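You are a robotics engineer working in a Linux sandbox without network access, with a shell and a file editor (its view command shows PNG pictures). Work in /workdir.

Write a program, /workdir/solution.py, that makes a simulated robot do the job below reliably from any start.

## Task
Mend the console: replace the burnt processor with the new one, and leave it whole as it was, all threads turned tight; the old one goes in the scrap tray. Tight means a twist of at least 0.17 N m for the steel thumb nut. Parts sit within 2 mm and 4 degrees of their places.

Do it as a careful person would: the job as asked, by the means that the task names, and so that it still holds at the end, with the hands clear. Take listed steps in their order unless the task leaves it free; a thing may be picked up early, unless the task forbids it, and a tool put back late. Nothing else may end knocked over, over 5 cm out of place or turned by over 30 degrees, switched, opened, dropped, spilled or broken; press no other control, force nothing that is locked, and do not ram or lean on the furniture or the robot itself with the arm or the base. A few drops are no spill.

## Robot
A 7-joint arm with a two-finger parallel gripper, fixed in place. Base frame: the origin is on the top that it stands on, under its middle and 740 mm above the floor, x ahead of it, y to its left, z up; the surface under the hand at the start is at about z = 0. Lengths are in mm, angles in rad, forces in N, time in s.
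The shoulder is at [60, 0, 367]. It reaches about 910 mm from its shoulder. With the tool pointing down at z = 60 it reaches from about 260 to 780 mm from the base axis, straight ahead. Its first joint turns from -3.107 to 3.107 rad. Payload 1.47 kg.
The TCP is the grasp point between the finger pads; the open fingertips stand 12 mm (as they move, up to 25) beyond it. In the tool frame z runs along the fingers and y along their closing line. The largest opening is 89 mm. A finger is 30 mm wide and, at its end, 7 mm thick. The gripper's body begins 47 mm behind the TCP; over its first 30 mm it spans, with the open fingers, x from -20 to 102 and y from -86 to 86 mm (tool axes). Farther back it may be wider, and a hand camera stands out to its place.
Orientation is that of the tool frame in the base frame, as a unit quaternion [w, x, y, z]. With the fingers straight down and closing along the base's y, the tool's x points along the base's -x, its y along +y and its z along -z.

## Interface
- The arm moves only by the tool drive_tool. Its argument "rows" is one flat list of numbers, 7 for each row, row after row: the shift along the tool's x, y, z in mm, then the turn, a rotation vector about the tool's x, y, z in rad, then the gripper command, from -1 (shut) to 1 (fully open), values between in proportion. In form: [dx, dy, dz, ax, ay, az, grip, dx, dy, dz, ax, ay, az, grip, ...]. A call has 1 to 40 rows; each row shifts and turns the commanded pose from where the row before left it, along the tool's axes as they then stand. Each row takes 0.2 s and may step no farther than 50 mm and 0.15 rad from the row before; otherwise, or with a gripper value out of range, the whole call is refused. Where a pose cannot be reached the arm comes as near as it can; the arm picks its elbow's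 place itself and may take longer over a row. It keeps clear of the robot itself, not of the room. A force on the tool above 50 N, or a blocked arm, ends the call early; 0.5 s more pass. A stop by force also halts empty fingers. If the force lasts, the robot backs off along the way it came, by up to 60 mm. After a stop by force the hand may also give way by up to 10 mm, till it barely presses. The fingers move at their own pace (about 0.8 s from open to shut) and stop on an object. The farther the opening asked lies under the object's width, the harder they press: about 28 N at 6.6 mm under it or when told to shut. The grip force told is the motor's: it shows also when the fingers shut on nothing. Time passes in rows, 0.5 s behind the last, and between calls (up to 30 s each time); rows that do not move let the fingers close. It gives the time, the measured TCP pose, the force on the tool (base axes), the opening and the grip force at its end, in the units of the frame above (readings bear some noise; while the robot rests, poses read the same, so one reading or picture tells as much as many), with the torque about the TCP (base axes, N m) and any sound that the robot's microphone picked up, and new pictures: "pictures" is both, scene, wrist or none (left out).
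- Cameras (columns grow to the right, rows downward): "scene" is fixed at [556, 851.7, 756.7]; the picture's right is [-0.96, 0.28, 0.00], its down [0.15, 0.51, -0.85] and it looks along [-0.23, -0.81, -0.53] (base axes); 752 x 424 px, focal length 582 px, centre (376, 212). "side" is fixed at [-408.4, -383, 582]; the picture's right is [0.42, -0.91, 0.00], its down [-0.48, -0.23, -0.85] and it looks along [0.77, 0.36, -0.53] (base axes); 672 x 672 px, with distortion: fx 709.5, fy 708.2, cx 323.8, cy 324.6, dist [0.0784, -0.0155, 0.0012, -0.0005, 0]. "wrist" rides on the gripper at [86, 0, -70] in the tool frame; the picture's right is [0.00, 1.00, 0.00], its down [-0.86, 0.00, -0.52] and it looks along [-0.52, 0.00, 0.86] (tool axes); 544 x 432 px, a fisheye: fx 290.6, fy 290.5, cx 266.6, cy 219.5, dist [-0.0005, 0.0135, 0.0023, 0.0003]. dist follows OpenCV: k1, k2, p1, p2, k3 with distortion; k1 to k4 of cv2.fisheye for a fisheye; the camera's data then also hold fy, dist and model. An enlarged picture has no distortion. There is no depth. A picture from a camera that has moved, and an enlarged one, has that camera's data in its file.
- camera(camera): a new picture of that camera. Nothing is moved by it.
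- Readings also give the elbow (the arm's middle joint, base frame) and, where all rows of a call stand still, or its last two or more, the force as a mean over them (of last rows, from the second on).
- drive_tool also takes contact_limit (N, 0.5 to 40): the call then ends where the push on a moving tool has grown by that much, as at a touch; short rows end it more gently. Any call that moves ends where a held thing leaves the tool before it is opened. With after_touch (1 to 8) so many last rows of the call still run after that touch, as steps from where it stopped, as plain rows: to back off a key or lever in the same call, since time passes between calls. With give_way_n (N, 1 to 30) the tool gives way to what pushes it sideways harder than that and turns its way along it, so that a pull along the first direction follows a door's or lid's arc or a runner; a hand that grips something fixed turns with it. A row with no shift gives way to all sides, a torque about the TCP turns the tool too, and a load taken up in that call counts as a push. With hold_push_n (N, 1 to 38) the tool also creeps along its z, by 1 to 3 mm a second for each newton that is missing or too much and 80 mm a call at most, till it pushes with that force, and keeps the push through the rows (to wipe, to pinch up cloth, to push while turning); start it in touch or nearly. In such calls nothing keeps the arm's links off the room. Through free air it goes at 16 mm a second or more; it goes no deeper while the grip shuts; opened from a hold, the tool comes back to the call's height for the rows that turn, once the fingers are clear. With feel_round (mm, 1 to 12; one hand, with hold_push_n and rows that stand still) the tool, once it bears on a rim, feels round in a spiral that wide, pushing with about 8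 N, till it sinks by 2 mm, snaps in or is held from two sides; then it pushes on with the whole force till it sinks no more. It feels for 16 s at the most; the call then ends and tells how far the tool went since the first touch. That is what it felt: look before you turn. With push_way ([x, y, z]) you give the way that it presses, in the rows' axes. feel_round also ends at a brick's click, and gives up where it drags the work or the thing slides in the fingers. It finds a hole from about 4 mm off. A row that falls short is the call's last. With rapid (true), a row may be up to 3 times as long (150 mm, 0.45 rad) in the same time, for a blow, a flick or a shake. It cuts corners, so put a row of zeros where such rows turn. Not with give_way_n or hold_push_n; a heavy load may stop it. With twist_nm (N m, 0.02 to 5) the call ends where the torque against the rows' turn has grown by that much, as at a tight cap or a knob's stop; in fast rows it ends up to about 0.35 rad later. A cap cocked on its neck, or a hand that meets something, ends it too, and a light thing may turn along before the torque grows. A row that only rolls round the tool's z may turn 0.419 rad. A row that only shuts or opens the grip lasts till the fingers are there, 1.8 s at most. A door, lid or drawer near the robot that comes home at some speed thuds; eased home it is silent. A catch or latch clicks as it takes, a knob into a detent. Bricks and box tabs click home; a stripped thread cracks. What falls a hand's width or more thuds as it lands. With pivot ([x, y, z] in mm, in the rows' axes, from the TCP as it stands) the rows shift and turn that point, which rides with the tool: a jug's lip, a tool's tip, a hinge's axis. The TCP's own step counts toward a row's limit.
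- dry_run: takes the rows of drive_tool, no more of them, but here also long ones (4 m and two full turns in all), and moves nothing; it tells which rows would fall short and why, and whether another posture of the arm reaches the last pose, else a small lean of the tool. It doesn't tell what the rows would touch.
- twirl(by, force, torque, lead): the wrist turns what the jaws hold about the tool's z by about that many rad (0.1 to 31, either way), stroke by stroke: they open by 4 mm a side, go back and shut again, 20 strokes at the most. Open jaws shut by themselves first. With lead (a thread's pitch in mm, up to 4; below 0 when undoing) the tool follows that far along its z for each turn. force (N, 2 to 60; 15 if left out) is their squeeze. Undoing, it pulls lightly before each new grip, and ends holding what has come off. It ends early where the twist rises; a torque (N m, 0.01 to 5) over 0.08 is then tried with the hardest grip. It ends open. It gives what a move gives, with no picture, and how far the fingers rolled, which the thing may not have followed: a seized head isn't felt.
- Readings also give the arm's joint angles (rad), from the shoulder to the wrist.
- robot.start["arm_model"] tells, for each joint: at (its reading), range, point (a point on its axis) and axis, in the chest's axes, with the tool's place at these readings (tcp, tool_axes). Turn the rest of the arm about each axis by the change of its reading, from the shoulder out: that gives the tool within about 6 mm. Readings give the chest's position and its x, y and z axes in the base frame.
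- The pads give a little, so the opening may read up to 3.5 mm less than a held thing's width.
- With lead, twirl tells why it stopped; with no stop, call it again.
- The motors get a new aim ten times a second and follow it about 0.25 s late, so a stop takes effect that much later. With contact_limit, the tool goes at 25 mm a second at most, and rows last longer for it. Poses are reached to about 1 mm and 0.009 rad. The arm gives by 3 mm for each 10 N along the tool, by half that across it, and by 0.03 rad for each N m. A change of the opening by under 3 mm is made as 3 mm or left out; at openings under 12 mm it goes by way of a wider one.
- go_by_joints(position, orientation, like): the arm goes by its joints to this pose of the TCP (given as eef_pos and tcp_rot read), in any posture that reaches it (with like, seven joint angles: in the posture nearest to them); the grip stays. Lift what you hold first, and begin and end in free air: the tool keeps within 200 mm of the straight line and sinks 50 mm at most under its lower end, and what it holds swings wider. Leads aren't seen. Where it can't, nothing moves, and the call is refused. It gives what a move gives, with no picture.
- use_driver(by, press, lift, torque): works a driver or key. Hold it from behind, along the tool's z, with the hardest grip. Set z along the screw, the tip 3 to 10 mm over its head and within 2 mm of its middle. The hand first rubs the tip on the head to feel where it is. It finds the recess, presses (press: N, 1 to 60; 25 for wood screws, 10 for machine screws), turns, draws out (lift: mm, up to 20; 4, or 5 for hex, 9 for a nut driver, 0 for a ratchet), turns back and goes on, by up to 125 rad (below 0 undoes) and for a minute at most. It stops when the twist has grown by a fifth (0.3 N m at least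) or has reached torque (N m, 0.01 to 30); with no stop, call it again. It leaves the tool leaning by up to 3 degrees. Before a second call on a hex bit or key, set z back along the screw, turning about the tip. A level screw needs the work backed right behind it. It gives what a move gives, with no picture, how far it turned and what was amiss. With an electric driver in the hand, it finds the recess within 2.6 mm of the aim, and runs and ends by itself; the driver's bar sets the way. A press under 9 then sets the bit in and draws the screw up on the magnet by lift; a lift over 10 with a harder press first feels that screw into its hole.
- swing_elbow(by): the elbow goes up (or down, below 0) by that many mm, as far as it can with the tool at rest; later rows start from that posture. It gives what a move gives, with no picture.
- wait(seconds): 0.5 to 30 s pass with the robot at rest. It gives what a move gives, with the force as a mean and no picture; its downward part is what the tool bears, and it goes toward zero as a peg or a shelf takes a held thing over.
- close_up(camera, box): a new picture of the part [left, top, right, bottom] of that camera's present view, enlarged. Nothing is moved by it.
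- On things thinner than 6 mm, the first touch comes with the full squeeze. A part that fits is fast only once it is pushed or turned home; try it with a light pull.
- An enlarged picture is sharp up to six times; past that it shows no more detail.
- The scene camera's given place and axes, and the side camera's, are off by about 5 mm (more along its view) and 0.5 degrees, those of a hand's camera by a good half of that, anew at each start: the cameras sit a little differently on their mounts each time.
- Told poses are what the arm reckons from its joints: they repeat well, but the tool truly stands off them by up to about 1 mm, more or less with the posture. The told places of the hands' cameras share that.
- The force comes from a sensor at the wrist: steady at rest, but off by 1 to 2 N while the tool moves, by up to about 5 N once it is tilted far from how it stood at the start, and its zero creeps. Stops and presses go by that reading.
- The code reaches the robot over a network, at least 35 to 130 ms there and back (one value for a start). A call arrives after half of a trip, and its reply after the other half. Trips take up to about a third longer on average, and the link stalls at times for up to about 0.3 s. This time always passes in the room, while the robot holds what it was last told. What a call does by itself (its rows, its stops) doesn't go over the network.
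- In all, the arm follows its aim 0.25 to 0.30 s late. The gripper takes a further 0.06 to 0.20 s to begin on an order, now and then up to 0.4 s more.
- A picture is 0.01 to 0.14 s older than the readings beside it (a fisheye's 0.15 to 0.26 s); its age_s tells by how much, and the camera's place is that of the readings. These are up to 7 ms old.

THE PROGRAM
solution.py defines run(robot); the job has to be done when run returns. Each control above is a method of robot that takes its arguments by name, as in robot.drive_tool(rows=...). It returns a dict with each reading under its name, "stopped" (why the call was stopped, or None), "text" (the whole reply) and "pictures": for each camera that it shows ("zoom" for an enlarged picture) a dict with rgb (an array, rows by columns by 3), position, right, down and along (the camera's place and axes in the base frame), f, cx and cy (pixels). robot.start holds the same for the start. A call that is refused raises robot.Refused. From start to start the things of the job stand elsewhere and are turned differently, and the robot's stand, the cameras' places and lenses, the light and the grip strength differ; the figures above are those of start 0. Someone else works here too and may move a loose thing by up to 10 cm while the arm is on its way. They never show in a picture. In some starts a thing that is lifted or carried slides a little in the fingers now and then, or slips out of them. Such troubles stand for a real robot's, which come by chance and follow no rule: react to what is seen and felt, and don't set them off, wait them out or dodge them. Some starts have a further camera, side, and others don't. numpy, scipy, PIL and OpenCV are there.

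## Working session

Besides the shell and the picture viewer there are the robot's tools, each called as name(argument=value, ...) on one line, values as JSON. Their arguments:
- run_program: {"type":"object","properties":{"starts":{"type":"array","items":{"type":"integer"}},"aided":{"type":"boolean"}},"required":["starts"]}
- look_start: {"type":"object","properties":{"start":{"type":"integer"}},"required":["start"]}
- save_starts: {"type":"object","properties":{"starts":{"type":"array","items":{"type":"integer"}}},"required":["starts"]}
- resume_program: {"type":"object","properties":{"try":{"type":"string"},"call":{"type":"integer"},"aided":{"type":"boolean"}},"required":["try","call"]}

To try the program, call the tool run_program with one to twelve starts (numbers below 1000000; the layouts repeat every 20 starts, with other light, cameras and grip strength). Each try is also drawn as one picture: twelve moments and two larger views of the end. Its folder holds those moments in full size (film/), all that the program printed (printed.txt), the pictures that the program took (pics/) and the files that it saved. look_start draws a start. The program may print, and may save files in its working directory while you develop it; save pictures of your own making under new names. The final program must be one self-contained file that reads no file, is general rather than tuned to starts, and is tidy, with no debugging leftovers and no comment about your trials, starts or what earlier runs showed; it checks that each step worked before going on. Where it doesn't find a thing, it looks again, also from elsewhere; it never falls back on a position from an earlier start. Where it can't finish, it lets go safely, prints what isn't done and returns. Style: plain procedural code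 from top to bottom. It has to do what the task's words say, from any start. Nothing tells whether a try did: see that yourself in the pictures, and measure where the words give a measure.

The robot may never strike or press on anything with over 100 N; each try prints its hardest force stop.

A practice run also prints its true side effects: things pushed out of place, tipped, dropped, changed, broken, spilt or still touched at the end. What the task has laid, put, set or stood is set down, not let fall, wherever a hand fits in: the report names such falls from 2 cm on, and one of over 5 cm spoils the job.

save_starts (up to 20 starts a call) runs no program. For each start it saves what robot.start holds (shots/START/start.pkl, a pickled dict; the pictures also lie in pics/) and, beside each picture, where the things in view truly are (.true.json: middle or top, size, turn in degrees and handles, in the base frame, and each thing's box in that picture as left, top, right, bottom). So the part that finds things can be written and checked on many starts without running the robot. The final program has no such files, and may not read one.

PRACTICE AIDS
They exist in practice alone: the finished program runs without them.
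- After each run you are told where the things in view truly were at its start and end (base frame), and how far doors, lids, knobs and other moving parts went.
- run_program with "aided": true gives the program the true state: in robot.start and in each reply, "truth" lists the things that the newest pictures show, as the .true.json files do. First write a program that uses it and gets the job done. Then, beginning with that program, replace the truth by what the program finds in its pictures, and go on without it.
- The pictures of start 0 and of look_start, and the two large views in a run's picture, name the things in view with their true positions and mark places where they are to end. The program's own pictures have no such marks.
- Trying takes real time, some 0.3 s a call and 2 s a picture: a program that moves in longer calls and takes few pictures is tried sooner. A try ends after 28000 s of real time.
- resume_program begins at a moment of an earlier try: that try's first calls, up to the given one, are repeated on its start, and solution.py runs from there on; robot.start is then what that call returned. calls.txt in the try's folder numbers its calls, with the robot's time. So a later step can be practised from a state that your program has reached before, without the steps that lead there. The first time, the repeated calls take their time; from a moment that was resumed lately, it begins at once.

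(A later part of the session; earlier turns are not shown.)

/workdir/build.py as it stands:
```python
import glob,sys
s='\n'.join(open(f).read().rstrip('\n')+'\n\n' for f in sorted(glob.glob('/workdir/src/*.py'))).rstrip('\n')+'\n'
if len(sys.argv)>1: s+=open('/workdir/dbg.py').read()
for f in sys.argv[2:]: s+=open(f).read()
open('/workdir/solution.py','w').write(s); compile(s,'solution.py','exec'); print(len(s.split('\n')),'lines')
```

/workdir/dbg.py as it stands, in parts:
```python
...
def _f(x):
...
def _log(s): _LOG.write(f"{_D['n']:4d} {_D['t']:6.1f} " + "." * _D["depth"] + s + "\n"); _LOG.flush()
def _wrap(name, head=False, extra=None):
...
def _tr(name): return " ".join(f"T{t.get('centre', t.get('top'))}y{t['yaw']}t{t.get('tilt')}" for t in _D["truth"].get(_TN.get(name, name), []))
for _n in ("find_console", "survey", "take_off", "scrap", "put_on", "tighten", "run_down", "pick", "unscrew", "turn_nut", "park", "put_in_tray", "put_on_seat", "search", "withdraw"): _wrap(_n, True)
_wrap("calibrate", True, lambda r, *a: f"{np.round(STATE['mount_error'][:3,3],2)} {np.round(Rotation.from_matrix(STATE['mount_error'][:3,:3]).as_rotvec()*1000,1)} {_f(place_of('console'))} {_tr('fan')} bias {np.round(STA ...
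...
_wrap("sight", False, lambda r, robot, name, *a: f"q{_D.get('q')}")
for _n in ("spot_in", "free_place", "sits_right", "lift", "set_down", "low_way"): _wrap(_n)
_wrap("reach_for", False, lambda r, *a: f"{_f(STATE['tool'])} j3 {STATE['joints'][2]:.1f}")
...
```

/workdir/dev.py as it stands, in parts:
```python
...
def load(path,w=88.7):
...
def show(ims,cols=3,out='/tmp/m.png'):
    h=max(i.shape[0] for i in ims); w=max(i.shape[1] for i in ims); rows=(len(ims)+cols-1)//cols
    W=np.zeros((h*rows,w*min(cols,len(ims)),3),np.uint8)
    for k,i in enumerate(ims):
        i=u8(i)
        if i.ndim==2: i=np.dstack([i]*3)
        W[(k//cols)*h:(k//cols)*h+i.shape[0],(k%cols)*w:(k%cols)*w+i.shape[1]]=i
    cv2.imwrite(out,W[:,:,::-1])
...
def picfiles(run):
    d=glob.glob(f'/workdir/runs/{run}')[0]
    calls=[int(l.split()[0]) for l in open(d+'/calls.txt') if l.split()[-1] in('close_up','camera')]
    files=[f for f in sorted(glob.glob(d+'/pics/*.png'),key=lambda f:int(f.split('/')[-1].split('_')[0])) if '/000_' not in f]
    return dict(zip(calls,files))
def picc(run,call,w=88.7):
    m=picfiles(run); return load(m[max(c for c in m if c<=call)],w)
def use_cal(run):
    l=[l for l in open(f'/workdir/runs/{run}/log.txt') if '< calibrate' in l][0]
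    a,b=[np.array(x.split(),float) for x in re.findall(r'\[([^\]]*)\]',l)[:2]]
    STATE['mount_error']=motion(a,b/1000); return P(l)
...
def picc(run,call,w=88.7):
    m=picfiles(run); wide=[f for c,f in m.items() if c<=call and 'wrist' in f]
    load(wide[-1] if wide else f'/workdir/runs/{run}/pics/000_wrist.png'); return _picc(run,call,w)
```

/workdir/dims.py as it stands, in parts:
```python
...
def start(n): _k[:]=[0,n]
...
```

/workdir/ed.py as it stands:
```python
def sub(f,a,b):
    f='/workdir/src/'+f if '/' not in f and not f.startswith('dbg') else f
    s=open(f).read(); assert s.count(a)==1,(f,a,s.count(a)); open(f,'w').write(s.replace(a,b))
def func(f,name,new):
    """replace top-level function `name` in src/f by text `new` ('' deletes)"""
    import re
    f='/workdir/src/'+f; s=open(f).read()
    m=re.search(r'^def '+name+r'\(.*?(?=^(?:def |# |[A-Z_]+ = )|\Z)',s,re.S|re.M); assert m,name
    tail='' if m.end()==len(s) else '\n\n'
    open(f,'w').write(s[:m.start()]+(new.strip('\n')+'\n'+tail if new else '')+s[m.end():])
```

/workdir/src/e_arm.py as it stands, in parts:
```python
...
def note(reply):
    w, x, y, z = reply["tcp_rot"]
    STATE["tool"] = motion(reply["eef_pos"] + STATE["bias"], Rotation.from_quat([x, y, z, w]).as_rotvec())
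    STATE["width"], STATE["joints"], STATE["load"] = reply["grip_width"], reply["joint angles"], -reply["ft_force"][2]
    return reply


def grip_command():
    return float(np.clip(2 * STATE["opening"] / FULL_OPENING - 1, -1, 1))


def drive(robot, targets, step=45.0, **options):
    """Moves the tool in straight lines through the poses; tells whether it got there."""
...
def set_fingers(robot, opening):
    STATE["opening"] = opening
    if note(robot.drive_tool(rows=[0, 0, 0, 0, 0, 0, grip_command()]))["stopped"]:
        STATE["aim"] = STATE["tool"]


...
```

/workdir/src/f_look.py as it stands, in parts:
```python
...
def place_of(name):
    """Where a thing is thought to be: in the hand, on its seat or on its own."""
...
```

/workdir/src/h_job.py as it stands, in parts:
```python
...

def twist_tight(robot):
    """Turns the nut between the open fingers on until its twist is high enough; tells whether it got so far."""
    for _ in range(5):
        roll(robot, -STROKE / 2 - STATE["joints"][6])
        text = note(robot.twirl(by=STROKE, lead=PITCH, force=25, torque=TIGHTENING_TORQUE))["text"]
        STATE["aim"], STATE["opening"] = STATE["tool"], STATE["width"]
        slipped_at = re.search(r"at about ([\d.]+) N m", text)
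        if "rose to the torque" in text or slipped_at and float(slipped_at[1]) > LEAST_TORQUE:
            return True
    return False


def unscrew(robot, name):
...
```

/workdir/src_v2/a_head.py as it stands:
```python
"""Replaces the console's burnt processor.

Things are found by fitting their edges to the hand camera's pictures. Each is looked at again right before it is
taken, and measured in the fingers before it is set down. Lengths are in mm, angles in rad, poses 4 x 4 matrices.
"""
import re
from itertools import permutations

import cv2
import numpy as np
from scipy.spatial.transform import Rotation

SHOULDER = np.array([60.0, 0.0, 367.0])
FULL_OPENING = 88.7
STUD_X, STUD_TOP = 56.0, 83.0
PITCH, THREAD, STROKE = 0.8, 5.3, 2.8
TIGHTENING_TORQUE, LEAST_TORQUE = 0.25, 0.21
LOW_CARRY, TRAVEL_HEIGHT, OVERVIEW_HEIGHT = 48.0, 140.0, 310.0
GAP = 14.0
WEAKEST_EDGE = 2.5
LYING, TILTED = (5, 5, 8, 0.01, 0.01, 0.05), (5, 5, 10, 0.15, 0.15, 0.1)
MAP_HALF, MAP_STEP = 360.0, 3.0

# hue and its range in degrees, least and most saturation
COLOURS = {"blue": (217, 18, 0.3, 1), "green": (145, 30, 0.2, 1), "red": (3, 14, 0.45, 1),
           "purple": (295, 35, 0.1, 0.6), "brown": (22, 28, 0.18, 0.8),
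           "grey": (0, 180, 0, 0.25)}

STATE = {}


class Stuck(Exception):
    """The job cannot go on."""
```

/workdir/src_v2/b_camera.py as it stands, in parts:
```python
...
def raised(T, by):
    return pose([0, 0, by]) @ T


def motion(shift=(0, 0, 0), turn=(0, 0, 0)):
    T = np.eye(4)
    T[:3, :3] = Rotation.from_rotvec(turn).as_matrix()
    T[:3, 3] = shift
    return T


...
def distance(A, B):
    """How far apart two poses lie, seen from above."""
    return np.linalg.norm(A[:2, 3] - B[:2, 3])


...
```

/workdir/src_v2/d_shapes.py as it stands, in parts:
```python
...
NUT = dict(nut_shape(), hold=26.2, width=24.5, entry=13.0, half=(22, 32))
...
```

```bash
cd /workdir && cat > /tmp/e2.py <<'EOF'
import sys; sys.path.insert(0,'/workdir')
from ed import *
func('e_arm.py','roll','''
def roll(robot, by, step=0.41, **options):
    """Turns the hand about its own axis; gives the reason why it stopped short, or None."""
    count = int(abs(by) / step) + 1
    rows = [0, 0, 0, 0, 0, float(by) / count, grip_command()] * count
    stopped = note(robot.drive_tool(rows=rows, **options))["stopped"]
    STATE["aim"] = STATE["tool"] if stopped else STATE["aim"] @ motion(turn=[0, 0, by])
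    return stopped
''')
func('h_job.py','turn_nut','''
def stroke(robot, angle, step, torque):
    """Grips the nut between the open fingers, turns it and lets go; tells whether its twist rose to the torque.

    The stroke keeps to the middle of the wrist's range, where the hand stays over the stud.
    """
    roll(robot, -angle / 2 - STATE["joints"][6])
    set_fingers(robot, 0)
    gripped = abs(STATE["width"] - NUT["width"]) < 4
    stopped = roll(robot, angle, step, twist_nm=torque) if gripped else "no nut in the fingers"
    set_fingers(robot, NUT["width"] + 9)
    return stopped


def turn_nut(robot, by):
    """Turns the nut between the open fingers by so many mm up its thread; tells whether it ran freely."""
    count = int(abs(by) / PITCH * 2 * np.pi / STROKE) + 1
    for _ in range(count):
        if stroke(robot, -by / count / PITCH * 2 * np.pi, 0.41, 0.1 if by < 0 else 0.6):
            return False
        drive(robot, [raised(STATE["aim"], by / count)])
    return True
''')
func('h_job.py','twist_tight','''
def twist_tight(robot):
    """Turns the nut between the open fingers on until its twist is high enough; tells whether it got so far.

    If the fingers keep slipping, the last strokes settle for less, though still for more than the job asks.
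    """
    for torque in [TIGHTENING_TORQUE] * 6 + list(np.linspace(TIGHTENING_TORQUE, LEAST_TORQUE, 4)[1:]):
        stopped = stroke(robot, STROKE, 0.071, float(torque))
        if stopped:
            return "torque" in stopped
    return False
''')
sub('h_job.py','''turns it and lets go; tells whether its twist rose to the torque.''','''turns it up to a torque and lets go; gives why it stopped, or None.''')
sub('a_head.py','import re\n','')
sub('a_head.py','TIGHTENING_TORQUE, LEAST_TORQUE = 0.25, 0.21','TIGHTENING_TORQUE, LEAST_TORQUE = 0.28, 0.2')
sub('/workdir/dbg.py','''"low_way"): _wrap(_n)''','''"low_way", "twist_tight"): _wrap(_n)''')
EOF
python3 /tmp/e2.py; grep -n "roll(robot" src/*.py; grep -h "torque grew" runs/017_start6/log.txt | cut -c1-250; python3 - <<'EOF'
import pickle
d=pickle.load(open('/workdir/shots/0/start.pkl','rb')); print({k:(v if k not in('pictures','arm_model','text') else '..') for k,v in d.items()})
EOF
```

```text
src/e_arm.py:75:def roll(robot, by, step=0.41, **options):
src/h_job.py:8:    roll(robot, -angle / 2 - STATE["joints"][6])
src/h_job.py:11:    stopped = roll(robot, angle, step, twist_nm=torque) if gripped else "no nut in the fingers"
  56  113.2 ! drive_tool {} [635.2, 177.1, 98.3] w23.9 F[-0.1, 0.2, 0.0] j[ 0.4 -0.7] stopped in row 6: the torque grew by the amount asked; the commanded pose is now the measured one
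{'stopped': None, 'text': '..', 'time': 0.0, 'eef_pos': [422.4, -218.5, 351.9], 'tcp_rot': [0.0, 0.0, 1.0, 0.0], 'ft_force': [-0.1, -0.2, -0.1], 'ft_torque': [0.03, -0.01, 0.0], 'grip_width': 88.7, 'grasp_force': 0.1, 'joint angles': [-0.806, -0.175, 0.246, 2.152, 0.047, 1.161, 2.56], 'elbow': [68.8, 10.0, 664.0], 'chest position': [-0.2, -0.2, 367.0], 'chest axes': [[1.0, -0.0002, 0.0], [0.0002, 1.0, 0.0], [0.0, 0.0, 1.0]], 'pictures': '..', 'arm_model': '..'}
```

```bash
cd /workdir && cat > x_drop.py <<'EOF'
_dr, _co, _gr = drive, carry_over, get_ready
_PLAN = {}
def get_ready(robot):
    rng = np.random.default_rng(int(robot.start["pictures"]["wrist"]["rgb"].sum()) % 100000)
    for name in ("first nut", "second nut", "fan", "heat sink", "burnt processor", "new processor"):
        for phase in ("off", "on"):
            if rng.random() < 0.45: _PLAN[name, phase] = rng.uniform(0, 0.5) if phase == "off" else rng.uniform(0.4, 0.95)
    _log(f"PLAN {_PLAN}")
    _gr(robot)
def carry_over(robot, tool):
    key = (STATE["held"], "on" if distance(tool, place_of("console")) < 70 else "off")
    if key in _PLAN: _D["drop"] = _PLAN.pop(key)
    return _co(robot, tool)
def drive(robot, targets, step=45.0, **o):
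    f = _D.pop("drop", None)
    if f is None: return _dr(robot, targets, step, **o)
    k = max(1, int(f * (len(targets) - 1)))
    _dr(robot, targets[:k]); STATE["opening"] = STATE["width"] + 14
    _dr(robot, targets[k:k + 1]); set_fingers(robot, STATE["opening"]); robot.wait(seconds=1.0)
    robot.camera(camera="wrist"); robot.camera(camera="scene")
    _log(f"DROP {STATE['held']} at {_f(STATE['tool'])} local {np.round((np.linalg.inv(place_of('console')) @ STATE['tool'])[:2, 3])} {_tr(STATE['held'])}")
    return False
EOF
python3 build.py debug x_drop.py
```

```text
1463 lines
```

run_program(starts=[52,53,54,55,56,57,58,59,60,61], aided=true)

```text
start 52: the program ran to its end; ended at 549 s after 466 calls; force stops 0; side effects: none; picture: runs/018_start52/film.png
truly, at the start (base frame, mm): new processor middle [730.0, -208.0, 15.0], turned -180.0 degrees; heat sink middle [530.0, -324.0, 47.0], turned 180.0 degrees; cooling fan middle [530.0, -324.0, 62.0], turned -180.0 degrees; steel thumb nut middle [586.0, -324.0, 76.0], turned -180.0 degrees; steel thumb nut middle [474.0, -324.0, 76.0], turned -180.0 degrees; scrap tray top [276.0, -365.0, 4.0], turned 8.0 degrees; open console middle [530.0, -338.0, 42.0], turned -180.0 degrees; scrap tray middle [276.0, -365.0, 11.0], turned -172.0 degrees
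truly, at the end (base frame, mm): new processor middle [730.0, -208.0, 15.0], turned -180.0 degrees; heat sink middle [530.0, -324.0, 48.0], turned -180.0 degrees; cooling fan middle [530.0, -324.0, 62.0], turned -180.0 degrees; steel thumb nut middle [585.0, -192.0, 7.0], turned 49.0 degrees; steel thumb nut middle [468.0, -304.0, 23.0], turned -73.0 degrees; scrap tray top [276.0, -365.0, 4.0], turned 8.0 degrees; open console middle [530.0, -338.0, 42.0], turned -180.0 degrees; leaflet middle [549.0, -555.0, 133.0], turned -177.0 degrees; scrap tray middle [276.0, -365.0, 11.0], turned -172.0 degrees; memory card middle [169.0, -368.0, 37.0], turned -180.0 degrees; sound card middle [124.0, -368.0, 37.0], turned -180.0 degrees; video card middle [89.0, -238.0, 37.0], turned -180.0 degrees; processor card middle [79.0, -368.0, 37.0], turned -180.0 degrees
Stopped: the second nut could not be located. Not done: take off second nut, take off fan, take off heat sink, scrap burnt processor, put on new processor, put on heat sink, put on fan, put on first nut, run down first nut, put on second nut, tighten second nut, tighten first nut, tighten second nut, scrap burnt processor
t 549.4 calls 466

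start 53: the program ran to its end; ended at 760 s after 534 calls; force stops 0; side effects: none; picture: runs/018_start53/film.png
truly, at the start (base frame, mm): new processor middle [380.0, 157.0, 15.0], turned -135.0 degrees; heat sink middle [321.0, -66.0, 47.0], turned -135.0 degrees; cooling fan middle [321.0, -66.0, 62.0], turned -135.0 degrees; steel thumb nut middle [361.0, -27.0, 76.0], turned -135.0 degrees; steel thumb nut middle [281.0, -106.0, 76.0], turned -135.0 degrees; scrap tray top [181.0, -285.0, 4.0], turned 18.0 degrees; leaflet middle [506.0, -234.0, 133.0], turned -137.0 degrees; open console middle [331.0, -76.0, 42.0], turned -135.0 degrees; scrap tray middle [181.0, -285.0, 11.0], turned -162.0 degrees
truly, at the end (base frame, mm): new processor middle [380.0, 157.0, 15.0], turned -135.0 degrees; heat sink middle [334.0, 71.0, 26.0], turned -156.0 degrees; cooling fan middle [503.0, 56.0, 8.0], turned -135.0 degrees; steel thumb nut middle [417.0, 76.0, 7.0], turned 72.0 degrees; steel thumb nut middle [294.0, 95.0, 7.0], turned 108.0 degrees; burnt processor middle [319.0, -66.0, 25.0], turned -134.0 degrees; scrap tray top [181.0, -285.0, 4.0], turned 18.0 degrees; open console middle [329.0, -76.0, 42.0], turned -134.0 degrees; leaflet middle [506.0, -234.0, 133.0], turned -137.0 degrees; scrap tray middle [181.0, -285.0, 11.0], turned -162.0 degrees; memory card middle [97.0, -353.0, 37.0], turned -135.0 degrees; red plug middle [614.0, 165.0, 6.0], turned 45.0 degrees
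Stopped: the heat sink was not found. Not done: take off heat sink, scrap burnt processor, put on new processor, put on heat sink, put on fan, put on first nut, run down first nut, put on second nut, tighten second nut, tighten first nut, tighten second nut, scrap burnt processor
t 760.0 calls 534

start 54: the program ran to its end; ended at 407 s after 350 calls; force stops 0; side effects: none; picture: runs/018_start54/film.png
truly, at the start (base frame, mm): new processor middle [663.0, 369.0, 15.0], turned -135.0 degrees; heat sink middle [604.0, 146.0, 47.0], turned -135.0 degrees; cooling fan middle [604.0, 146.0, 62.0], turned -135.0 degrees; steel thumb nut middle [644.0, 185.0, 76.0], turned -135.0 degrees; steel thumb nut middle [564.0, 106.0, 76.0], turned -135.0 degrees; scrap tray top [382.0, 68.0, 4.0], turned 29.0 degrees; scrap tray middle [382.0, 68.0, 11.0], turned -151.0 degrees; open console middle [614.0, 136.0, 42.0], turned -135.0 degrees
truly, at the end (base frame, mm): new processor middle [663.0, 369.0, 15.0], turned -135.0 degrees; heat sink middle [604.0, 145.0, 48.0], turned -135.0 degrees; cooling fan middle [603.0, 145.0, 63.0], turned -135.0 degrees; steel thumb nut middle [604.0, 209.0, 23.0], turned -4.0 degrees; steel thumb nut middle [564.0, 106.0, 76.0], turned -135.0 degrees; scrap tray top [382.0, 68.0, 4.0], turned 29.0 degrees; open console middle [613.0, 136.0, 42.0], turned -135.0 degrees; leaflet middle [790.0, -11.0, 133.0], turned -137.0 degrees; scrap tray middle [382.0, 68.0, 11.0], turned -151.0 degrees; red plug middle [897.0, 377.0, 6.0], turned 45.0 degrees; red patch lead middle [832.0, 466.0, 3.0]; red plug middle [921.0, 401.0, 6.0], turned 45.0 degrees
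Stopped: the fingers could not get round the first nut. Not done: take off first nut, take off second nut, take off fan, take off heat sink, scrap burnt processor, put on new processor, put on heat sink, put on fan, put on first nut, run down first nut, put on second nut, tighten second nut, tighten first nut, tighten second nut, scrap burnt processor
t 407.1 calls 350

start 55: the program ran to its end; ended at 990 s after 650 calls; force stops 0; side effects: none; picture: runs/018_start55/film.png
truly, at the start (base frame, mm): new processor middle [663.0, 369.0, 15.0], turned -135.0 degrees; heat sink middle [604.0, 146.0, 47.0], turned -135.0 degrees; cooling fan middle [604.0, 146.0, 62.0], turned -135.0 degrees; steel thumb nut middle [644.0, 185.0, 76.0], turned -135.0 degrees; steel thumb nut middle [564.0, 106.0, 76.0], turned -135.0 degrees; scrap tray top [458.0, 11.0, 4.0], turned 61.0 degrees; scrap tray middle [458.0, 11.0, 11.0], turned -119.0 degrees; memory card middle [380.0, -141.0, 37.0], turned -135.0 degrees; video card middle [231.0, -106.0, 37.0], turned -135.0 degrees; sound card middle [348.0, -173.0, 37.0], turned -135.0 degrees; open console middle [614.0, 136.0, 42.0], turned -135.0 degrees; processor card middle [316.0, -205.0, 37.0], turned -135.0 degrees
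truly, at the end (base frame, mm): new processor middle [604.0, 145.0, 25.0], turned -135.0 degrees; heat sink middle [543.0, 143.0, 40.0], turned -119.0 degrees; cooling fan middle [451.0, 298.0, 8.0], turned -135.0 degrees; steel thumb nut middle [550.0, 278.0, 7.0], turned 93.0 degrees; steel thumb nut middle [473.0, 202.0, 7.0], turned 90.0 degrees; burnt processor middle [458.0, 11.0, 9.0], turned 152.0 degrees; scrap tray top [458.0, 12.0, 4.0], turned 61.0 degrees; open console middle [614.0, 135.0, 42.0], turned -135.0 degrees; scrap tray middle [458.0, 12.0, 11.0], turned -119.0 degrees; leaflet middle [812.0, 43.0, 133.0], turned -133.0 degrees; memory card middle [380.0, -141.0, 37.0], turned -135.0 degrees; sound card middle [348.0, -173.0, 37.0], turned -135.0 degrees
Stopped: the fingers could not get round the heat sink. Not done: put on heat sink, put on fan, put on first nut, run down first nut, put on second nut, tighten second nut, tighten first nut, tighten second nut, scrap burnt processor
t 989.5 calls 650

start 56: the program ran to its end; ended at 1450 s after 984 calls; force stops 0; side effects: none; picture: runs/018_start56/film.png
truly, at the start (base frame, mm): new processor middle [451.0, 157.0, 15.0], turned -135.0 degrees; heat sink middle [392.0, -67.0, 47.0], turned -135.0 degrees; cooling fan middle [392.0, -67.0, 62.0], turned -135.0 degrees; steel thumb nut middle [431.0, -27.0, 76.0], turned -135.0 degrees; steel thumb nut middle [352.0, -106.0, 76.0], turned -135.0 degrees; burnt processor middle [392.0, -67.0, 24.0], turned -135.0 degrees; scrap tray top [240.0, -208.0, 4.0], turned 53.0 degrees; red patch lead middle [620.0, 254.0, 3.0]; blue patch lead middle [669.0, 303.0, 3.0]; red plug middle [685.0, 165.0, 6.0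], turned 45.0 degrees; red plug middle [709.0, 189.0, 6.0], turned 45.0 degrees; blue plug middle [735.0, 214.0, 6.0], turned 45.0 degrees; blue plug middle [759.0, 238.0, 6.0], turned 45.0 degrees; yellow plug middle [679.0, 459.0, 6.0], turned -45.0 degrees; yellow plug middle [703.0, 435.0, 6.0], turned -45.0 degrees; open console middle [402.0, -76.0, 42.0], turned -135.0 degrees
truly, at the end (base frame, mm): new processor middle [390.0, -67.0, 24.0], turned -135.0 degrees; heat sink middle [391.0, -67.0, 47.0], turned -135.0 degrees; cooling fan middle [390.0, -67.0, 62.0], turned -135.0 degrees; steel thumb nut middle [430.0, -27.0, 77.0], turned 43.0 degrees; steel thumb nut middle [350.0, -106.0, 76.0], turned -63.0 degrees; burnt processor middle [237.0, -210.0, 9.0], turned 143.0 degrees; scrap tray top [239.0, -209.0, 4.0], turned 53.0 degrees; scrap tray middle [239.0, -209.0, 11.0], turned -127.0 degrees; memory card middle [167.0, -353.0, 37.0], turned -135.0 degrees; sound card middle [136.0, -385.0, 37.0], turned -135.0 degrees; open console middle [400.0, -76.0, 42.0], turned -135.0 degrees; video card middle [19.0, -318.0, 37.0], turned -135.0 degrees; processor card middle [104.0, -417.0, 37.0], turned -135.0 degrees; leaflet middle [546.0, -232.0, 133.0], turned -141.0 degrees
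The console is mended, and the burnt processor is in the scrap tray.
t 1450.3 calls 984

start 57: the program ran to its end; ended at 490 s after 380 calls; force stops 0; side effects: none; picture: runs/018_start57/film.png
truly, at the start (base frame, mm): new processor middle [451.0, 157.0, 15.0], turned -135.0 degrees; heat sink middle [392.0, -67.0, 47.0], turned -135.0 degrees; cooling fan middle [392.0, -67.0, 62.0], turned -135.0 degrees; steel thumb nut middle [431.0, -27.0, 76.0], turned -135.0 degrees; steel thumb nut middle [352.0, -106.0, 76.0], turned -135.0 degrees; scrap tray top [197.0, -147.0, 4.0], turned 51.0 degrees; memory card middle [167.0, -353.0, 37.0], turned -135.0 degrees; sound card middle [136.0, -385.0, 37.0], turned -135.0 degrees; processor card middle [104.0, -417.0, 37.0], turned -135.0 degrees; leaflet middle [538.0, -264.0, 133.0], turned -138.0 degrees; video card middle [19.0, -318.0, 37.0], turned -135.0 degrees; scrap tray middle [197.0, -147.0, 11.0], turned -129.0 degrees; leaflet middle [118.0, -698.0, 133.0], turned -135.0 degrees; open console middle [402.0, -76.0, 42.0], turned -135.0 degrees
truly, at the end (base frame, mm): new processor middle [451.0, 157.0, 15.0], turned -135.0 degrees; heat sink middle [392.0, -66.0, 48.0], turned -135.0 degrees; cooling fan middle [391.0, -66.0, 62.0], turned -135.0 degrees; steel thumb nut middle [515.0, 56.0, 7.0], turned 90.0 degrees; steel thumb nut middle [357.0, -51.0, 28.0], turned 40.0 degrees; scrap tray top [197.0, -147.0, 4.0], turned 51.0 degrees; open console middle [402.0, -76.0, 42.0], turned -135.0 degrees; leaflet middle [538.0, -264.0, 133.0], turned -138.0 degrees; scrap tray middle [197.0, -147.0, 11.0], turned -129.0 degrees; memory card middle [167.0, -353.0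, 37.0], turned -135.0 degrees; red plug middle [685.0, 165.0, 6.0], turned 45.0 degrees
Stopped: the second nut was not found. Not done: take off second nut, take off fan, take off heat sink, scrap burnt processor, put on new processor, put on heat sink, put on fan, put on first nut, run down first nut, put on second nut, tighten second nut, tighten first nut, tighten second nut, scrap burnt processor
t 489.6 calls 380

start 58: the program ran to its end; ended at 609 s after 367 calls; force stops 0; side effects: none; picture: runs/018_start58/film.png
truly, at the start (base frame, mm): new processor middle [158.0, 280.0, 15.0], turned -90.0 degrees; heat sink middle [274.0, 80.0, 47.0], turned -90.0 degrees; cooling fan middle [274.0, 80.0, 62.0], turned -90.0 degrees; steel thumb nut middle [274.0, 136.0, 76.0], turned -90.0 degrees; steel thumb nut middle [274.0, 24.0, 76.0], turned -90.0 degrees; scrap tray top [318.0, -165.0, 4.0], turned 86.0 degrees; leaflet middle [524.0, 117.0, 133.0], turned -90.0 degrees; open console middle [288.0, 80.0, 42.0], turned -90.0 degrees; scrap tray middle [318.0, -165.0, 11.0], turned -94.0 degrees
truly, at the end (base frame, mm): new processor middle [158.0, 280.0, 15.0], turned -90.0 degrees; heat sink middle [413.0, -53.0, 26.0], turned -74.0 degrees; cooling fan middle [78.0, 279.0, 8.0], turned -90.0 degrees; steel thumb nut middle [277.0, 241.0, 7.0], turned 132.0 degrees; steel thumb nut middle [218.0, -195.0, 7.0], turned 117.0 degrees; burnt processor middle [273.0, 80.0, 25.0], turned -90.0 degrees; scrap tray top [318.0, -165.0, 4.0], turned 86.0 degrees; open console middle [288.0, 80.0, 42.0], turned -90.0 degrees; leaflet middle [525.0, 117.0, 133.0], turned -90.0 degrees; scrap tray middle [318.0, -165.0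, 11.0], turned -94.0 degrees; red plug middle [318.0, 451.0, 6.0], turned 90.0 degrees; memory card middle [318.0, -281.0, 37.0], turned -90.0 degrees
Stopped: the heat sink was not found. Not done: take off heat sink, scrap burnt processor, put on new processor, put on heat sink, put on fan, put on first nut, run down first nut, put on second nut, tighten second nut, tighten first nut, tighten second nut, scrap burnt processor
t 609.3 calls 367

start 59: the program ran to its end; ended at 345 s after 278 calls; force stops 0; side effects: none; picture: runs/018_start59/film.png
truly, at the start (base frame, mm): new processor middle [380.0, 157.0, 15.0], turned -135.0 degrees; heat sink middle [321.0, -67.0, 47.0], turned -135.0 degrees; cooling fan middle [321.0, -67.0, 62.0], turned -135.0 degrees; steel thumb nut middle [361.0, -27.0, 76.0], turned -135.0 degrees; steel thumb nut middle [281.0, -106.0, 76.0], turned -135.0 degrees; scrap tray top [234.0, -296.0, 4.0], turned 51.0 degrees; scrap tray middle [234.0, -296.0, 11.0], turned -129.0 degrees; open console middle [331.0, -76.0, 42.0], turned -135.0 degrees; memory card middle [97.0, -353.0, 37.0], turned -135.0 degrees; leaflet middle [545.0, -207.0, 133.0], turned -135.0 degrees; sound card middle [65.0, -385.0, 37.0], turned -135.0 degrees; processor card middle [33.0, -417.0, 37.0], turned -135.0 degrees; video card middle [-52.0, -318.0, 37.0], turned -135.0 degrees
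truly, at the end (base frame, mm): new processor middle [380.0, 157.0, 15.0], turned -135.0 degrees; heat sink middle [320.0, -66.0, 48.0], turned -134.0 degrees; cooling fan middle [320.0, -66.0, 63.0], turned -134.0 degrees; steel thumb nut middle [377.0, -16.0, 30.0], turned 149.0 degrees; steel thumb nut middle [281.0, -106.0, 76.0], turned -135.0 degrees; scrap tray top [234.0, -296.0, 4.0], turned 51.0 degrees; open console middle [331.0, -76.0, 42.0], turned -135.0 degrees; leaflet middle [545.0, -207.0, 133.0], turned -135.0 degrees; scrap tray middle [234.0, -296.0, 11.0], turned -129.0 degrees; memory card middle [97.0, -353.0, 37.0], turned -135.0 degrees; red plug middle [615.0, 165.0, 6.0], turned 45.0 degrees
Stopped: the first nut was not found. Not done: take off first nut, take off second nut, take off fan, take off heat sink, scrap burnt processor, put on new processor, put on heat sink, put on fan, put on first nut, run down first nut, put on second nut, tighten second nut, tighten first nut, tighten second nut, scrap burnt processor
t 345.0 calls 278

start 60: the program ran to its end; ended at 475 s after 348 calls; force stops 0; side effects: none; picture: runs/018_start60/film.png
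truly, at the start (base frame, mm): new processor middle [380.0, 86.0, 15.0], turned -135.0 degrees; heat sink middle [321.0, -137.0, 47.0], turned -135.0 degrees; cooling fan middle [321.0, -137.0, 62.0], turned -135.0 degrees; steel thumb nut middle [361.0, -98.0, 76.0], turned -135.0 degrees; steel thumb nut middle [281.0, -177.0, 76.0], turned -135.0 degrees; scrap tray top [137.0, -309.0, 4.0], turned 47.0 degrees; red plug middle [614.0, 94.0, 6.0], turned 45.0 degrees; leaflet middle [489.0, -317.0, 133.0], turned -133.0 degrees; red plug middle [639.0, 118.0, 6.0], turned 45.0 degrees; open console middle [331.0, -147.0, 42.0], turned -135.0 degrees; red patch lead middle [549.0, 183.0, 3.0]; blue plug middle [664.0, 143.0, 6.0], turned 45.0 degrees; blue plug middle [688.0, 167.0, 6.0], turned 45.0 degrees; blue patch lead middle [598.0, 233.0, 3.0]
truly, at the end (base frame, mm): new processor middle [380.0, 86.0, 15.0], turned -135.0 degrees; heat sink middle [321.0, -137.0, 48.0], turned -135.0 degrees; cooling fan middle [321.0, -137.0, 62.0], turned -135.0 degrees; steel thumb nut middle [328.0, -10.0, 7.0], turned -153.0 degrees; steel thumb nut middle [289.0, -102.0, 23.0], turned 21.0 degrees; scrap tray top [137.0, -309.0, 4.0], turned 47.0 degrees; open console middle [331.0, -147.0, 42.0], turned -135.0 degrees; leaflet middle [489.0, -317.0, 133.0], turned -133.0 degrees; scrap tray middle [137.0, -309.0, 11.0], turned -133.0 degrees; memory card middle [97.0, -424.0, 37.0], turned -135.0 degrees
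Stopped: the fingers could not get round the second nut. Not done: take off second nut, take off fan, take off heat sink, scrap burnt processor, put on new processor, put on heat sink, put on fan, put on first nut, run down first nut, put on second nut, tighten second nut, tighten first nut, tighten second nut, scrap burnt processor
t 474.6 calls 348

start 61: the program ran to its end; ended at 293 s after 186 calls; force stops 0; side effects: none; picture: runs/018_start61/film.png
truly, at the start (base frame, mm): new processor middle [730.0, -208.0, 15.0], turned -180.0 degrees; heat sink middle [530.0, -324.0, 47.0], turned 180.0 degrees; cooling fan middle [530.0, -324.0, 62.0], turned -180.0 degrees; steel thumb nut middle [586.0, -324.0, 76.0], turned -180.0 degrees; steel thumb nut middle [474.0, -324.0, 76.0], turned -180.0 degrees; scrap tray top [315.0, -254.0, 4.0], turned 32.0 degrees; scrap tray middle [315.0, -254.0, 11.0], turned -148.0 degrees; open console middle [530.0, -338.0, 42.0], turned -180.0 degrees; memory card middle [169.0, -368.0, 37.0], turned -180.0 degrees; sound card middle [124.0, -368.0, 37.0], turned -180.0 degrees; video card middle [89.0, -238.0, 37.0], turned -180.0 degrees
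truly, at the end (base frame, mm): new processor middle [730.0, -208.0, 15.0], turned -180.0 degrees; heat sink middle [530.0, -325.0, 48.0], turned 180.0 degrees; cooling fan middle [530.0, -325.0, 63.0], turned -180.0 degrees; steel thumb nut middle [583.0, -272.0, 26.0], turned 6.0 degrees; steel thumb nut middle [474.0, -324.0, 76.0], turned -180.0 degrees; scrap tray top [315.0, -254.0, 4.0], turned 32.0 degrees; open console middle [530.0, -338.0, 42.0], turned 180.0 degrees; leaflet middle [599.0, -573.0, 133.0], turned -180.0 degrees; scrap tray middle [315.0, -254.0, 11.0], turned -148.0 degrees; red plug middle [901.0, -368.0, 6.0], turned 0.0 degrees; red patch lead middle [918.0, -259.0, 3.0]; red plug middle [935.0, -368.0, 6.0], turned 0.0 degrees
Stopped: the fingers could not get round the first nut. Not done: take off first nut, take off second nut, take off fan, take off heat sink, scrap burnt processor, put on new processor, put on heat sink, put on fan, put on first nut, run down first nut, put on second nut, tighten second nut, tighten first nut, tighten second nut, scrap burnt processor
t 292.5 calls 186
```

```bash
cd /workdir; for s in 52 53 54 55 56 57 58 59 60 61; do echo == $s; grep "DROP" runs/018_start$s/log.txt | cut -c1-210 | sed 's/\.\.\.*//'; done; grep -v "< sight console\|< sight_on" runs/018_start54/log.txt | cut -c1-170 | sed -n '/DROP/,$p' | head -40
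```

```text
== 52
 263  380.2 DROP second nut at H(479.2,-257.3,141.4 h-0.2 l0.2) local [-51.  67.] T[585.0, -192.0, 7.0]y49.0t0 T[468.0, -304.0, 23.0]y-73.0t180
== 53
 136  198.4 DROP first nut at H(374.1,-8.3,140.2 h44.8 l-0.0) local [79.  4.] T[360.0, -27.0, 81.0]y86.0t0 T[281.0, -106.0, 76.0]y-135.0t0
 500  657.7 DROP heat sink at H(326.7,-12.0,141.2 h45.9 l-0.2) local [44. 32.] T[334.0, 71.0, 26.0]y-156.0t90
== 54
 139  201.8 DROP first nut at H(613.5,205.2,140.0 h45.1 l0.0) local [51. 35.] T[604.0, 209.0, 23.0]y-4.0t180 T[564.0, 106.0, 76.0]y-135.0t0
== 55
 316  462.2 DROP heat sink at H(568.5,146.1,138.9 h45.3 l0.1) local [-25.  27.] T[555.0, 152.0, 42.0]y-136.0t18
 425  645.9 DROP burnt processor at H(553.0,176.2,69.2 h58.7 l-0.2) local [-14.  60.] T[566.0, 181.0, 26.0]y-130.0t18
 567  843.7 DROP heat sink at H(568.9,145.5,140.6 h45.0 l-0.4) local [-25.  27.] T[543.0, 143.0, 40.0]y-119.0t9
== 56
 147  219.7 DROP first nut at H(460.0,-3.2,141.6 h44.7 l-0.1) local [94. -4.] T[680.0, 139.0, 7.0]y-58.0t0 T[352.0, -106.0, 76.0]y-135.0t0
 401  549.5 DROP fan at H(385.7,-44.6,141.4 h45.4 l-0.1) local [12. 18.] T[387.0, -54.0, 62.0]y-135.0t0
 575  828.2 DROP heat sink at H(424.0,77.9,139.1 h44.9 l0.1) local [126.  78.] T[398.0, 85.0, 19.0]y-110.0t0
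== 57
 258  372.0 DROP second nut at H(343.5,-42.4,141.2 h45.1 l0.0) local [-16.  51.] T[515.0, 56.0, 7.0]y90.0t0 T[357.0, -51.0, 28.0]y40.0t90
== 58
 333  508.2 DROP heat sink at H(384.0,-22.5,139.9 h89.8 l0.6) local [-101. -110.] T[413.0, -53.0, 26.0]y-74.0t90
== 59
 140  208.1 DROP first nut at H(392.0,-12.7,139.8 h44.6 l0.3) local [ 90. -12.] T[377.0, -16.0, 30.0]y149.0t124 T[281.0, -106.0, 76.0]y-135.0t0
== 60
 149  220.6 DROP first nut at H(357.2,-75.8,139.2 h44.8 l-0.1) local [68. 17.] T[328.0, -10.0, 7.0]y-153.0t180 T[281.0, -177.0, 76.0]y-135.0t0
 293  411.4 DROP second nut at H(313.7,-104.0,140.6 h44.7 l0.0) local [17. 28.] T[328.0, -10.0, 7.0]y-153.0t180 T[289.0, -102.0, 23.0]y21.0t180
== 61
 138  208.4 DROP first nut at H(589.6,-290.9,140.0 h-0.1 l-0.0) local [58. 33.] T[583.0, -272.0, 26.0]y5.0t38 T[474.0, -324.0, 76.0]y-180.0t0
 139  201.8 ...DROP first nut at H(613.5,205.2,140.0 h45.1 l0.0) local [51. 35.] T[604.0, 209.0, 23.0]y-4.0t180 T[564.0, 106.0, 76.0]y-135.0t0
 139  201.8 ..< set_down P(525.6,254.9,0.0 y45.2 t0.0) = False 
 139  201.8 .< park first nut = None 
 142  204.2 ..< sight first nut P(613.8,205.4,0.0 y45.4 t0.0) = None q[0.21, 0.53, 0.27, 0.4]
 146  207.1 ...< sight first nut P(596.8,205.3,3.0 y45.4 t0.0) = None q[0.43, 0.44, 0.38, 0.7]
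 148  208.8 ...< sight first nut P(786.5,-52.3,3.0 y45.4 t0.0) = None q[0.0, 0.28, 0.0, 0.0]
 150  210.4 ...< sight first nut P(603.9,209.6,18.0 y45.4 t0.0) = P(603.1,208.9,14.5 y45.4 t0.1) q[0.72, 0.72, 0.35, 0.36]
 150  210.4 ..< spot_in first nut = P(603.1,208.9,14.5 y45.4 t0.1) 
 150  210.4 .< locate first nut = P(603.1,208.9,14.5 y45.4 t0.1) q[0.72, 0.72, 0.35, 0.36] T[604.0, 209.0, 23.0]y-4.0t180 T[564.0, 106.0, 76.0]y-135.0t0
 150  210.4 .> pick first nut
 153  213.3 ....< sight first nut P(603.1,208.9,14.5 y45.4 t0.1) = None q[0.69, 0.69, 0.43, 0.31]
 157  216.3 .....< sight first nut P(598.9,204.6,3.0 y45.4 t0.0) = None q[0.71, 0.71, 0.47, 0.39]
 159  218.0 .....< sight first nut P(647.6,-121.7,3.0 y45.4 t0.0) = None q[0.25, 0.3, 0.2, 0.2]
 161  219.8 .....< sight first nut P(603.1,208.9,18.0 y45.4 t0.0) = None q[0.68, 0.7, 0.46, 0.4]
 163  221.4 .....< sight first nut P(648.9,-92.0,18.0 y45.4 t0.0) = None q[0.23, 0.36, 0.24, 0.16]
 163  221.4 ....< spot_in first nut = None 
 163  221.4 ....> search first nut
 168  226.0 ......< sight first nut P(600.3,206.1,3.0 y45.4 t0.0) = P(601.9,207.6,10.1 y45.4 t0.0) q[0.73, 0.73, 0.36, 0.34]
 168  226.0 .....< spot_in first nut = P(601.9,207.6,10.1 y45.4 t0.0) 
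 168  226.0 ....< search first nut = P(601.9,207.6,10.1 y45.4 t0.0) 
 171  229.3 ....< sight first nut P(601.9,207.6,10.1 y45.4 t0.0) = None q[0.64, 0.64, 0.42, 0.28]
 175  232.5 .....< sight first nut P(599.1,204.8,3.0 y45.4 t0.0) = None q[0.67, 0.67, 0.53, 0.31]
 177  234.6 .....< sight first nut P(603.3,209.0,18.0 y45.4 t0.0) = None q[0.71, 0.71, 0.45, 0.33]
 179  236.5 .....< sight first nut P(649.0,-89.1,18.0 y45.4 t0.0) = None q[0.26, 0.35, 0.18, 0.23]
 179  236.5 ....< spot_in first nut = None 
 179  236.5 ....> search first nut
 184  241.0 ......< sight first nut P(600.5,206.2,3.0 y45.4 t0.0) = P(602.0,207.7,10.5 y45.4 t0.0) q[0.76, 0.76, 0.33, 0.37]
 184  241.0 .....< spot_in first nut = P(602.0,207.7,10.5 y45.4 t0.0) 
 184  241.0 ....< search first nut = P(602.0,207.7,10.5 y45.4 t0.0) 
 187  244.4 ....< sight first nut P(602.0,207.7,10.5 y45.4 t0.0) = None q[0.68, 0.68, 0.48, 0.28]
 191  247.7 .....< sight first nut P(599.2,204.9,3.0 y45.4 t0.0) = None q[0.7, 0.7, 0.48, 0.4]
 193  249.5 .....< sight first nut P(647.9,-118.7,3.0 y45.4 t0.0) = None q[0.24, 0.33, 0.22, 0.21]
 195  251.4 .....< sight first nut P(603.4,209.2,18.0 y45.4 t0.0) = None q[0.64, 0.64, 0.37, 0.26]
 197  253.2 .....< sight first nut P(649.2,-89.0,18.0 y45.4 t0.0) = None q[0.33, 0.35, 0.15, 0.23]
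 197  253.2 ....< spot_in first nut = None 
 197  253.2 ....> search first nut
 202  257.8 ......< sight first nut P(600.6,206.3,3.0 y45.4 t0.0) = P(602.1,207.9,10.9 y45.4 t0.1) q[0.81]
 202  257.8 .....< spot_in first nut = P(602.1,207.9,10.9 y45.4 t0.1) 
 202  257.8 ....< search first nut = P(602.1,207.9,10.9 y45.4 t0.1) 
 205  260.6 ....< sight first nut P(602.1,207.9,10.9 y45.4 t0.1) = None q[0.68, 0.68, 0.44, 0.34]
```

```bash
cd /workdir && grep -v "< sight console\|< sight_on\|< sight \|spot_in" runs/018_start55/log.txt | cut -c1-190 | sed 's/stopped in row.*//' | awk '$1>=567' | head -40; grep "twist_tight\|torque grew" runs/018_start56/log.txt | cut -c1-150
```

```text
 567  843.7 ..DROP heat sink at H(568.9,145.5,140.6 h45.0 l-0.4) local [-25.  27.] T[543.0, 143.0, 40.0]y-119.0t9
 569  845.9 ..< lower 0.60 6 = True H(568.9,145.6,140.5 h45.0 l-0.4) F[-0.5, 0.4, 1.7] 
 569  845.9 .< put_on_seat heat sink = False 
 569  845.9 .> pick heat sink
 580  859.3 ....> search heat sink
 591  873.9 .....< find_fallen heat sink [569.3, 145.3, 0.0] = P(541.9,143.8,21.7 y61.1 t9.4) q[0.7, 0.96, 0.64, 0.63] T[543.0, 143.0, 40.0]y-119.0t9
 591  873.9 ....< search heat sink = P(541.9,143.8,21.7 y61.1 t9.4) 
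 594  890.7 ...< locate heat sink = P(542.0,143.6,21.6 y61.2 t9.4) q[0.99] T[543.0, 143.0, 40.0]y-119.0t9
 600  900.2 ...< line_up H(547.9,137.6,71.8 h61.6 l2.7) = None err [ 0.2   0.1  -0.21] [ 4.  2. -1.]
 601  902.3 ...! drive_tool {'contact_limit': 4} [546.0, 140.1, 53.2] w66.5 F[-0.2, 0.3, 1.6] j[ 0.5 -0.7] 
 605  906.1 ...< locate heat sink = P(542.2,143.8,21.5 y61.2 t9.4) q[1.0] T[543.0, 143.0, 40.0]y-119.0t9
 616  928.6 ...< line_up H(548.0,137.9,71.7 h-118.4 l-2.7) = None err [ 0.15 -0.18 -0.39] [ 0.  6. -3.]
 617  930.7 ...! drive_tool {'contact_limit': 4} [545.7, 141.6, 53.2] w66.5 F[-0.9, 0.1, 3.9] j[0.  2.1] 
 622  943.9 ...< locate heat sink = P(542.0,143.6,21.7 y61.2 t9.4) q[1.0] T[543.0, 143.0, 40.0]y-119.0t9
 633  958.5 ...< line_up H(547.9,137.7,71.9 h61.6 l2.7) = None err [-0.2  -0.11 -0.28] [ 3. -6. -5.]
 634  960.6 ...! drive_tool {'contact_limit': 4} [546.6, 140.7, 54.1] w59.2 F[-2.1, 0.2, 3.1] j[ 0.5 -0.7] 
 638  964.3 ...< locate heat sink = P(542.0,143.7,21.6 y61.2 t9.4) q[0.99] T[543.0, 143.0, 40.0]y-119.0t9
 647  984.7 ...< line_up H(547.9,137.8,71.8 h-118.4 l-2.7) = None err [-0.1  -0.17 -0.03] [-2.  1. -3.]
 648  986.8 ...! drive_tool {'contact_limit': 4} [545.4, 141.1, 53.6] w59.5 F[-1.8, 0.1, 3.6] j[-0.   2.1] 
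 649  988.1 > withdraw 
 650  989.5 < withdraw  = None 
 931 1369.0 ..! drive_tool {} [350.6, -105.8, 98.1] w24.1 F[0.5, 0.3, 0.9] j[ 1.4 -0.6] stopped in row 12: the torque grew by the amount asked; the co
 932 1370.1 .< twist_tight  = True 
 952 1404.3 ..! drive_tool {} [429.1, -26.9, 98.0] w24.1 F[-0.7, 0.4, 1.5] j[1.3 0.8] stopped in row 34: the torque grew by the amount asked; the comm
 953 1405.3 .< twist_tight  = True 
 971 1430.7 ..! drive_tool {} [350.4, -106.2, 98.6] w24.1 F[0.2, 0.7, 0.9] j[ 1.4 -1.1] stopped in row 5: the torque grew by the amount asked; the com
 972 1431.8 .< twist_tight  = True 
```

```bash
cd /workdir && cat > /tmp/v.py <<'EOF'
exec(open('/workdir/dev.py').read())
use_cal('018_start55')
m=picfiles('018_start55'); ks=[c for c in m if 560<c<600]; print(ks)
show([cv2.resize(picc('018_start55',c)['rgb'],(400,400)) for c in ks[1:7]],3)
EOF
python3 /tmp/v.py
```

```text
[566, 567, 572, 574, 576, 578, 580, 583, 585, 587, 589, 591, 594]
```

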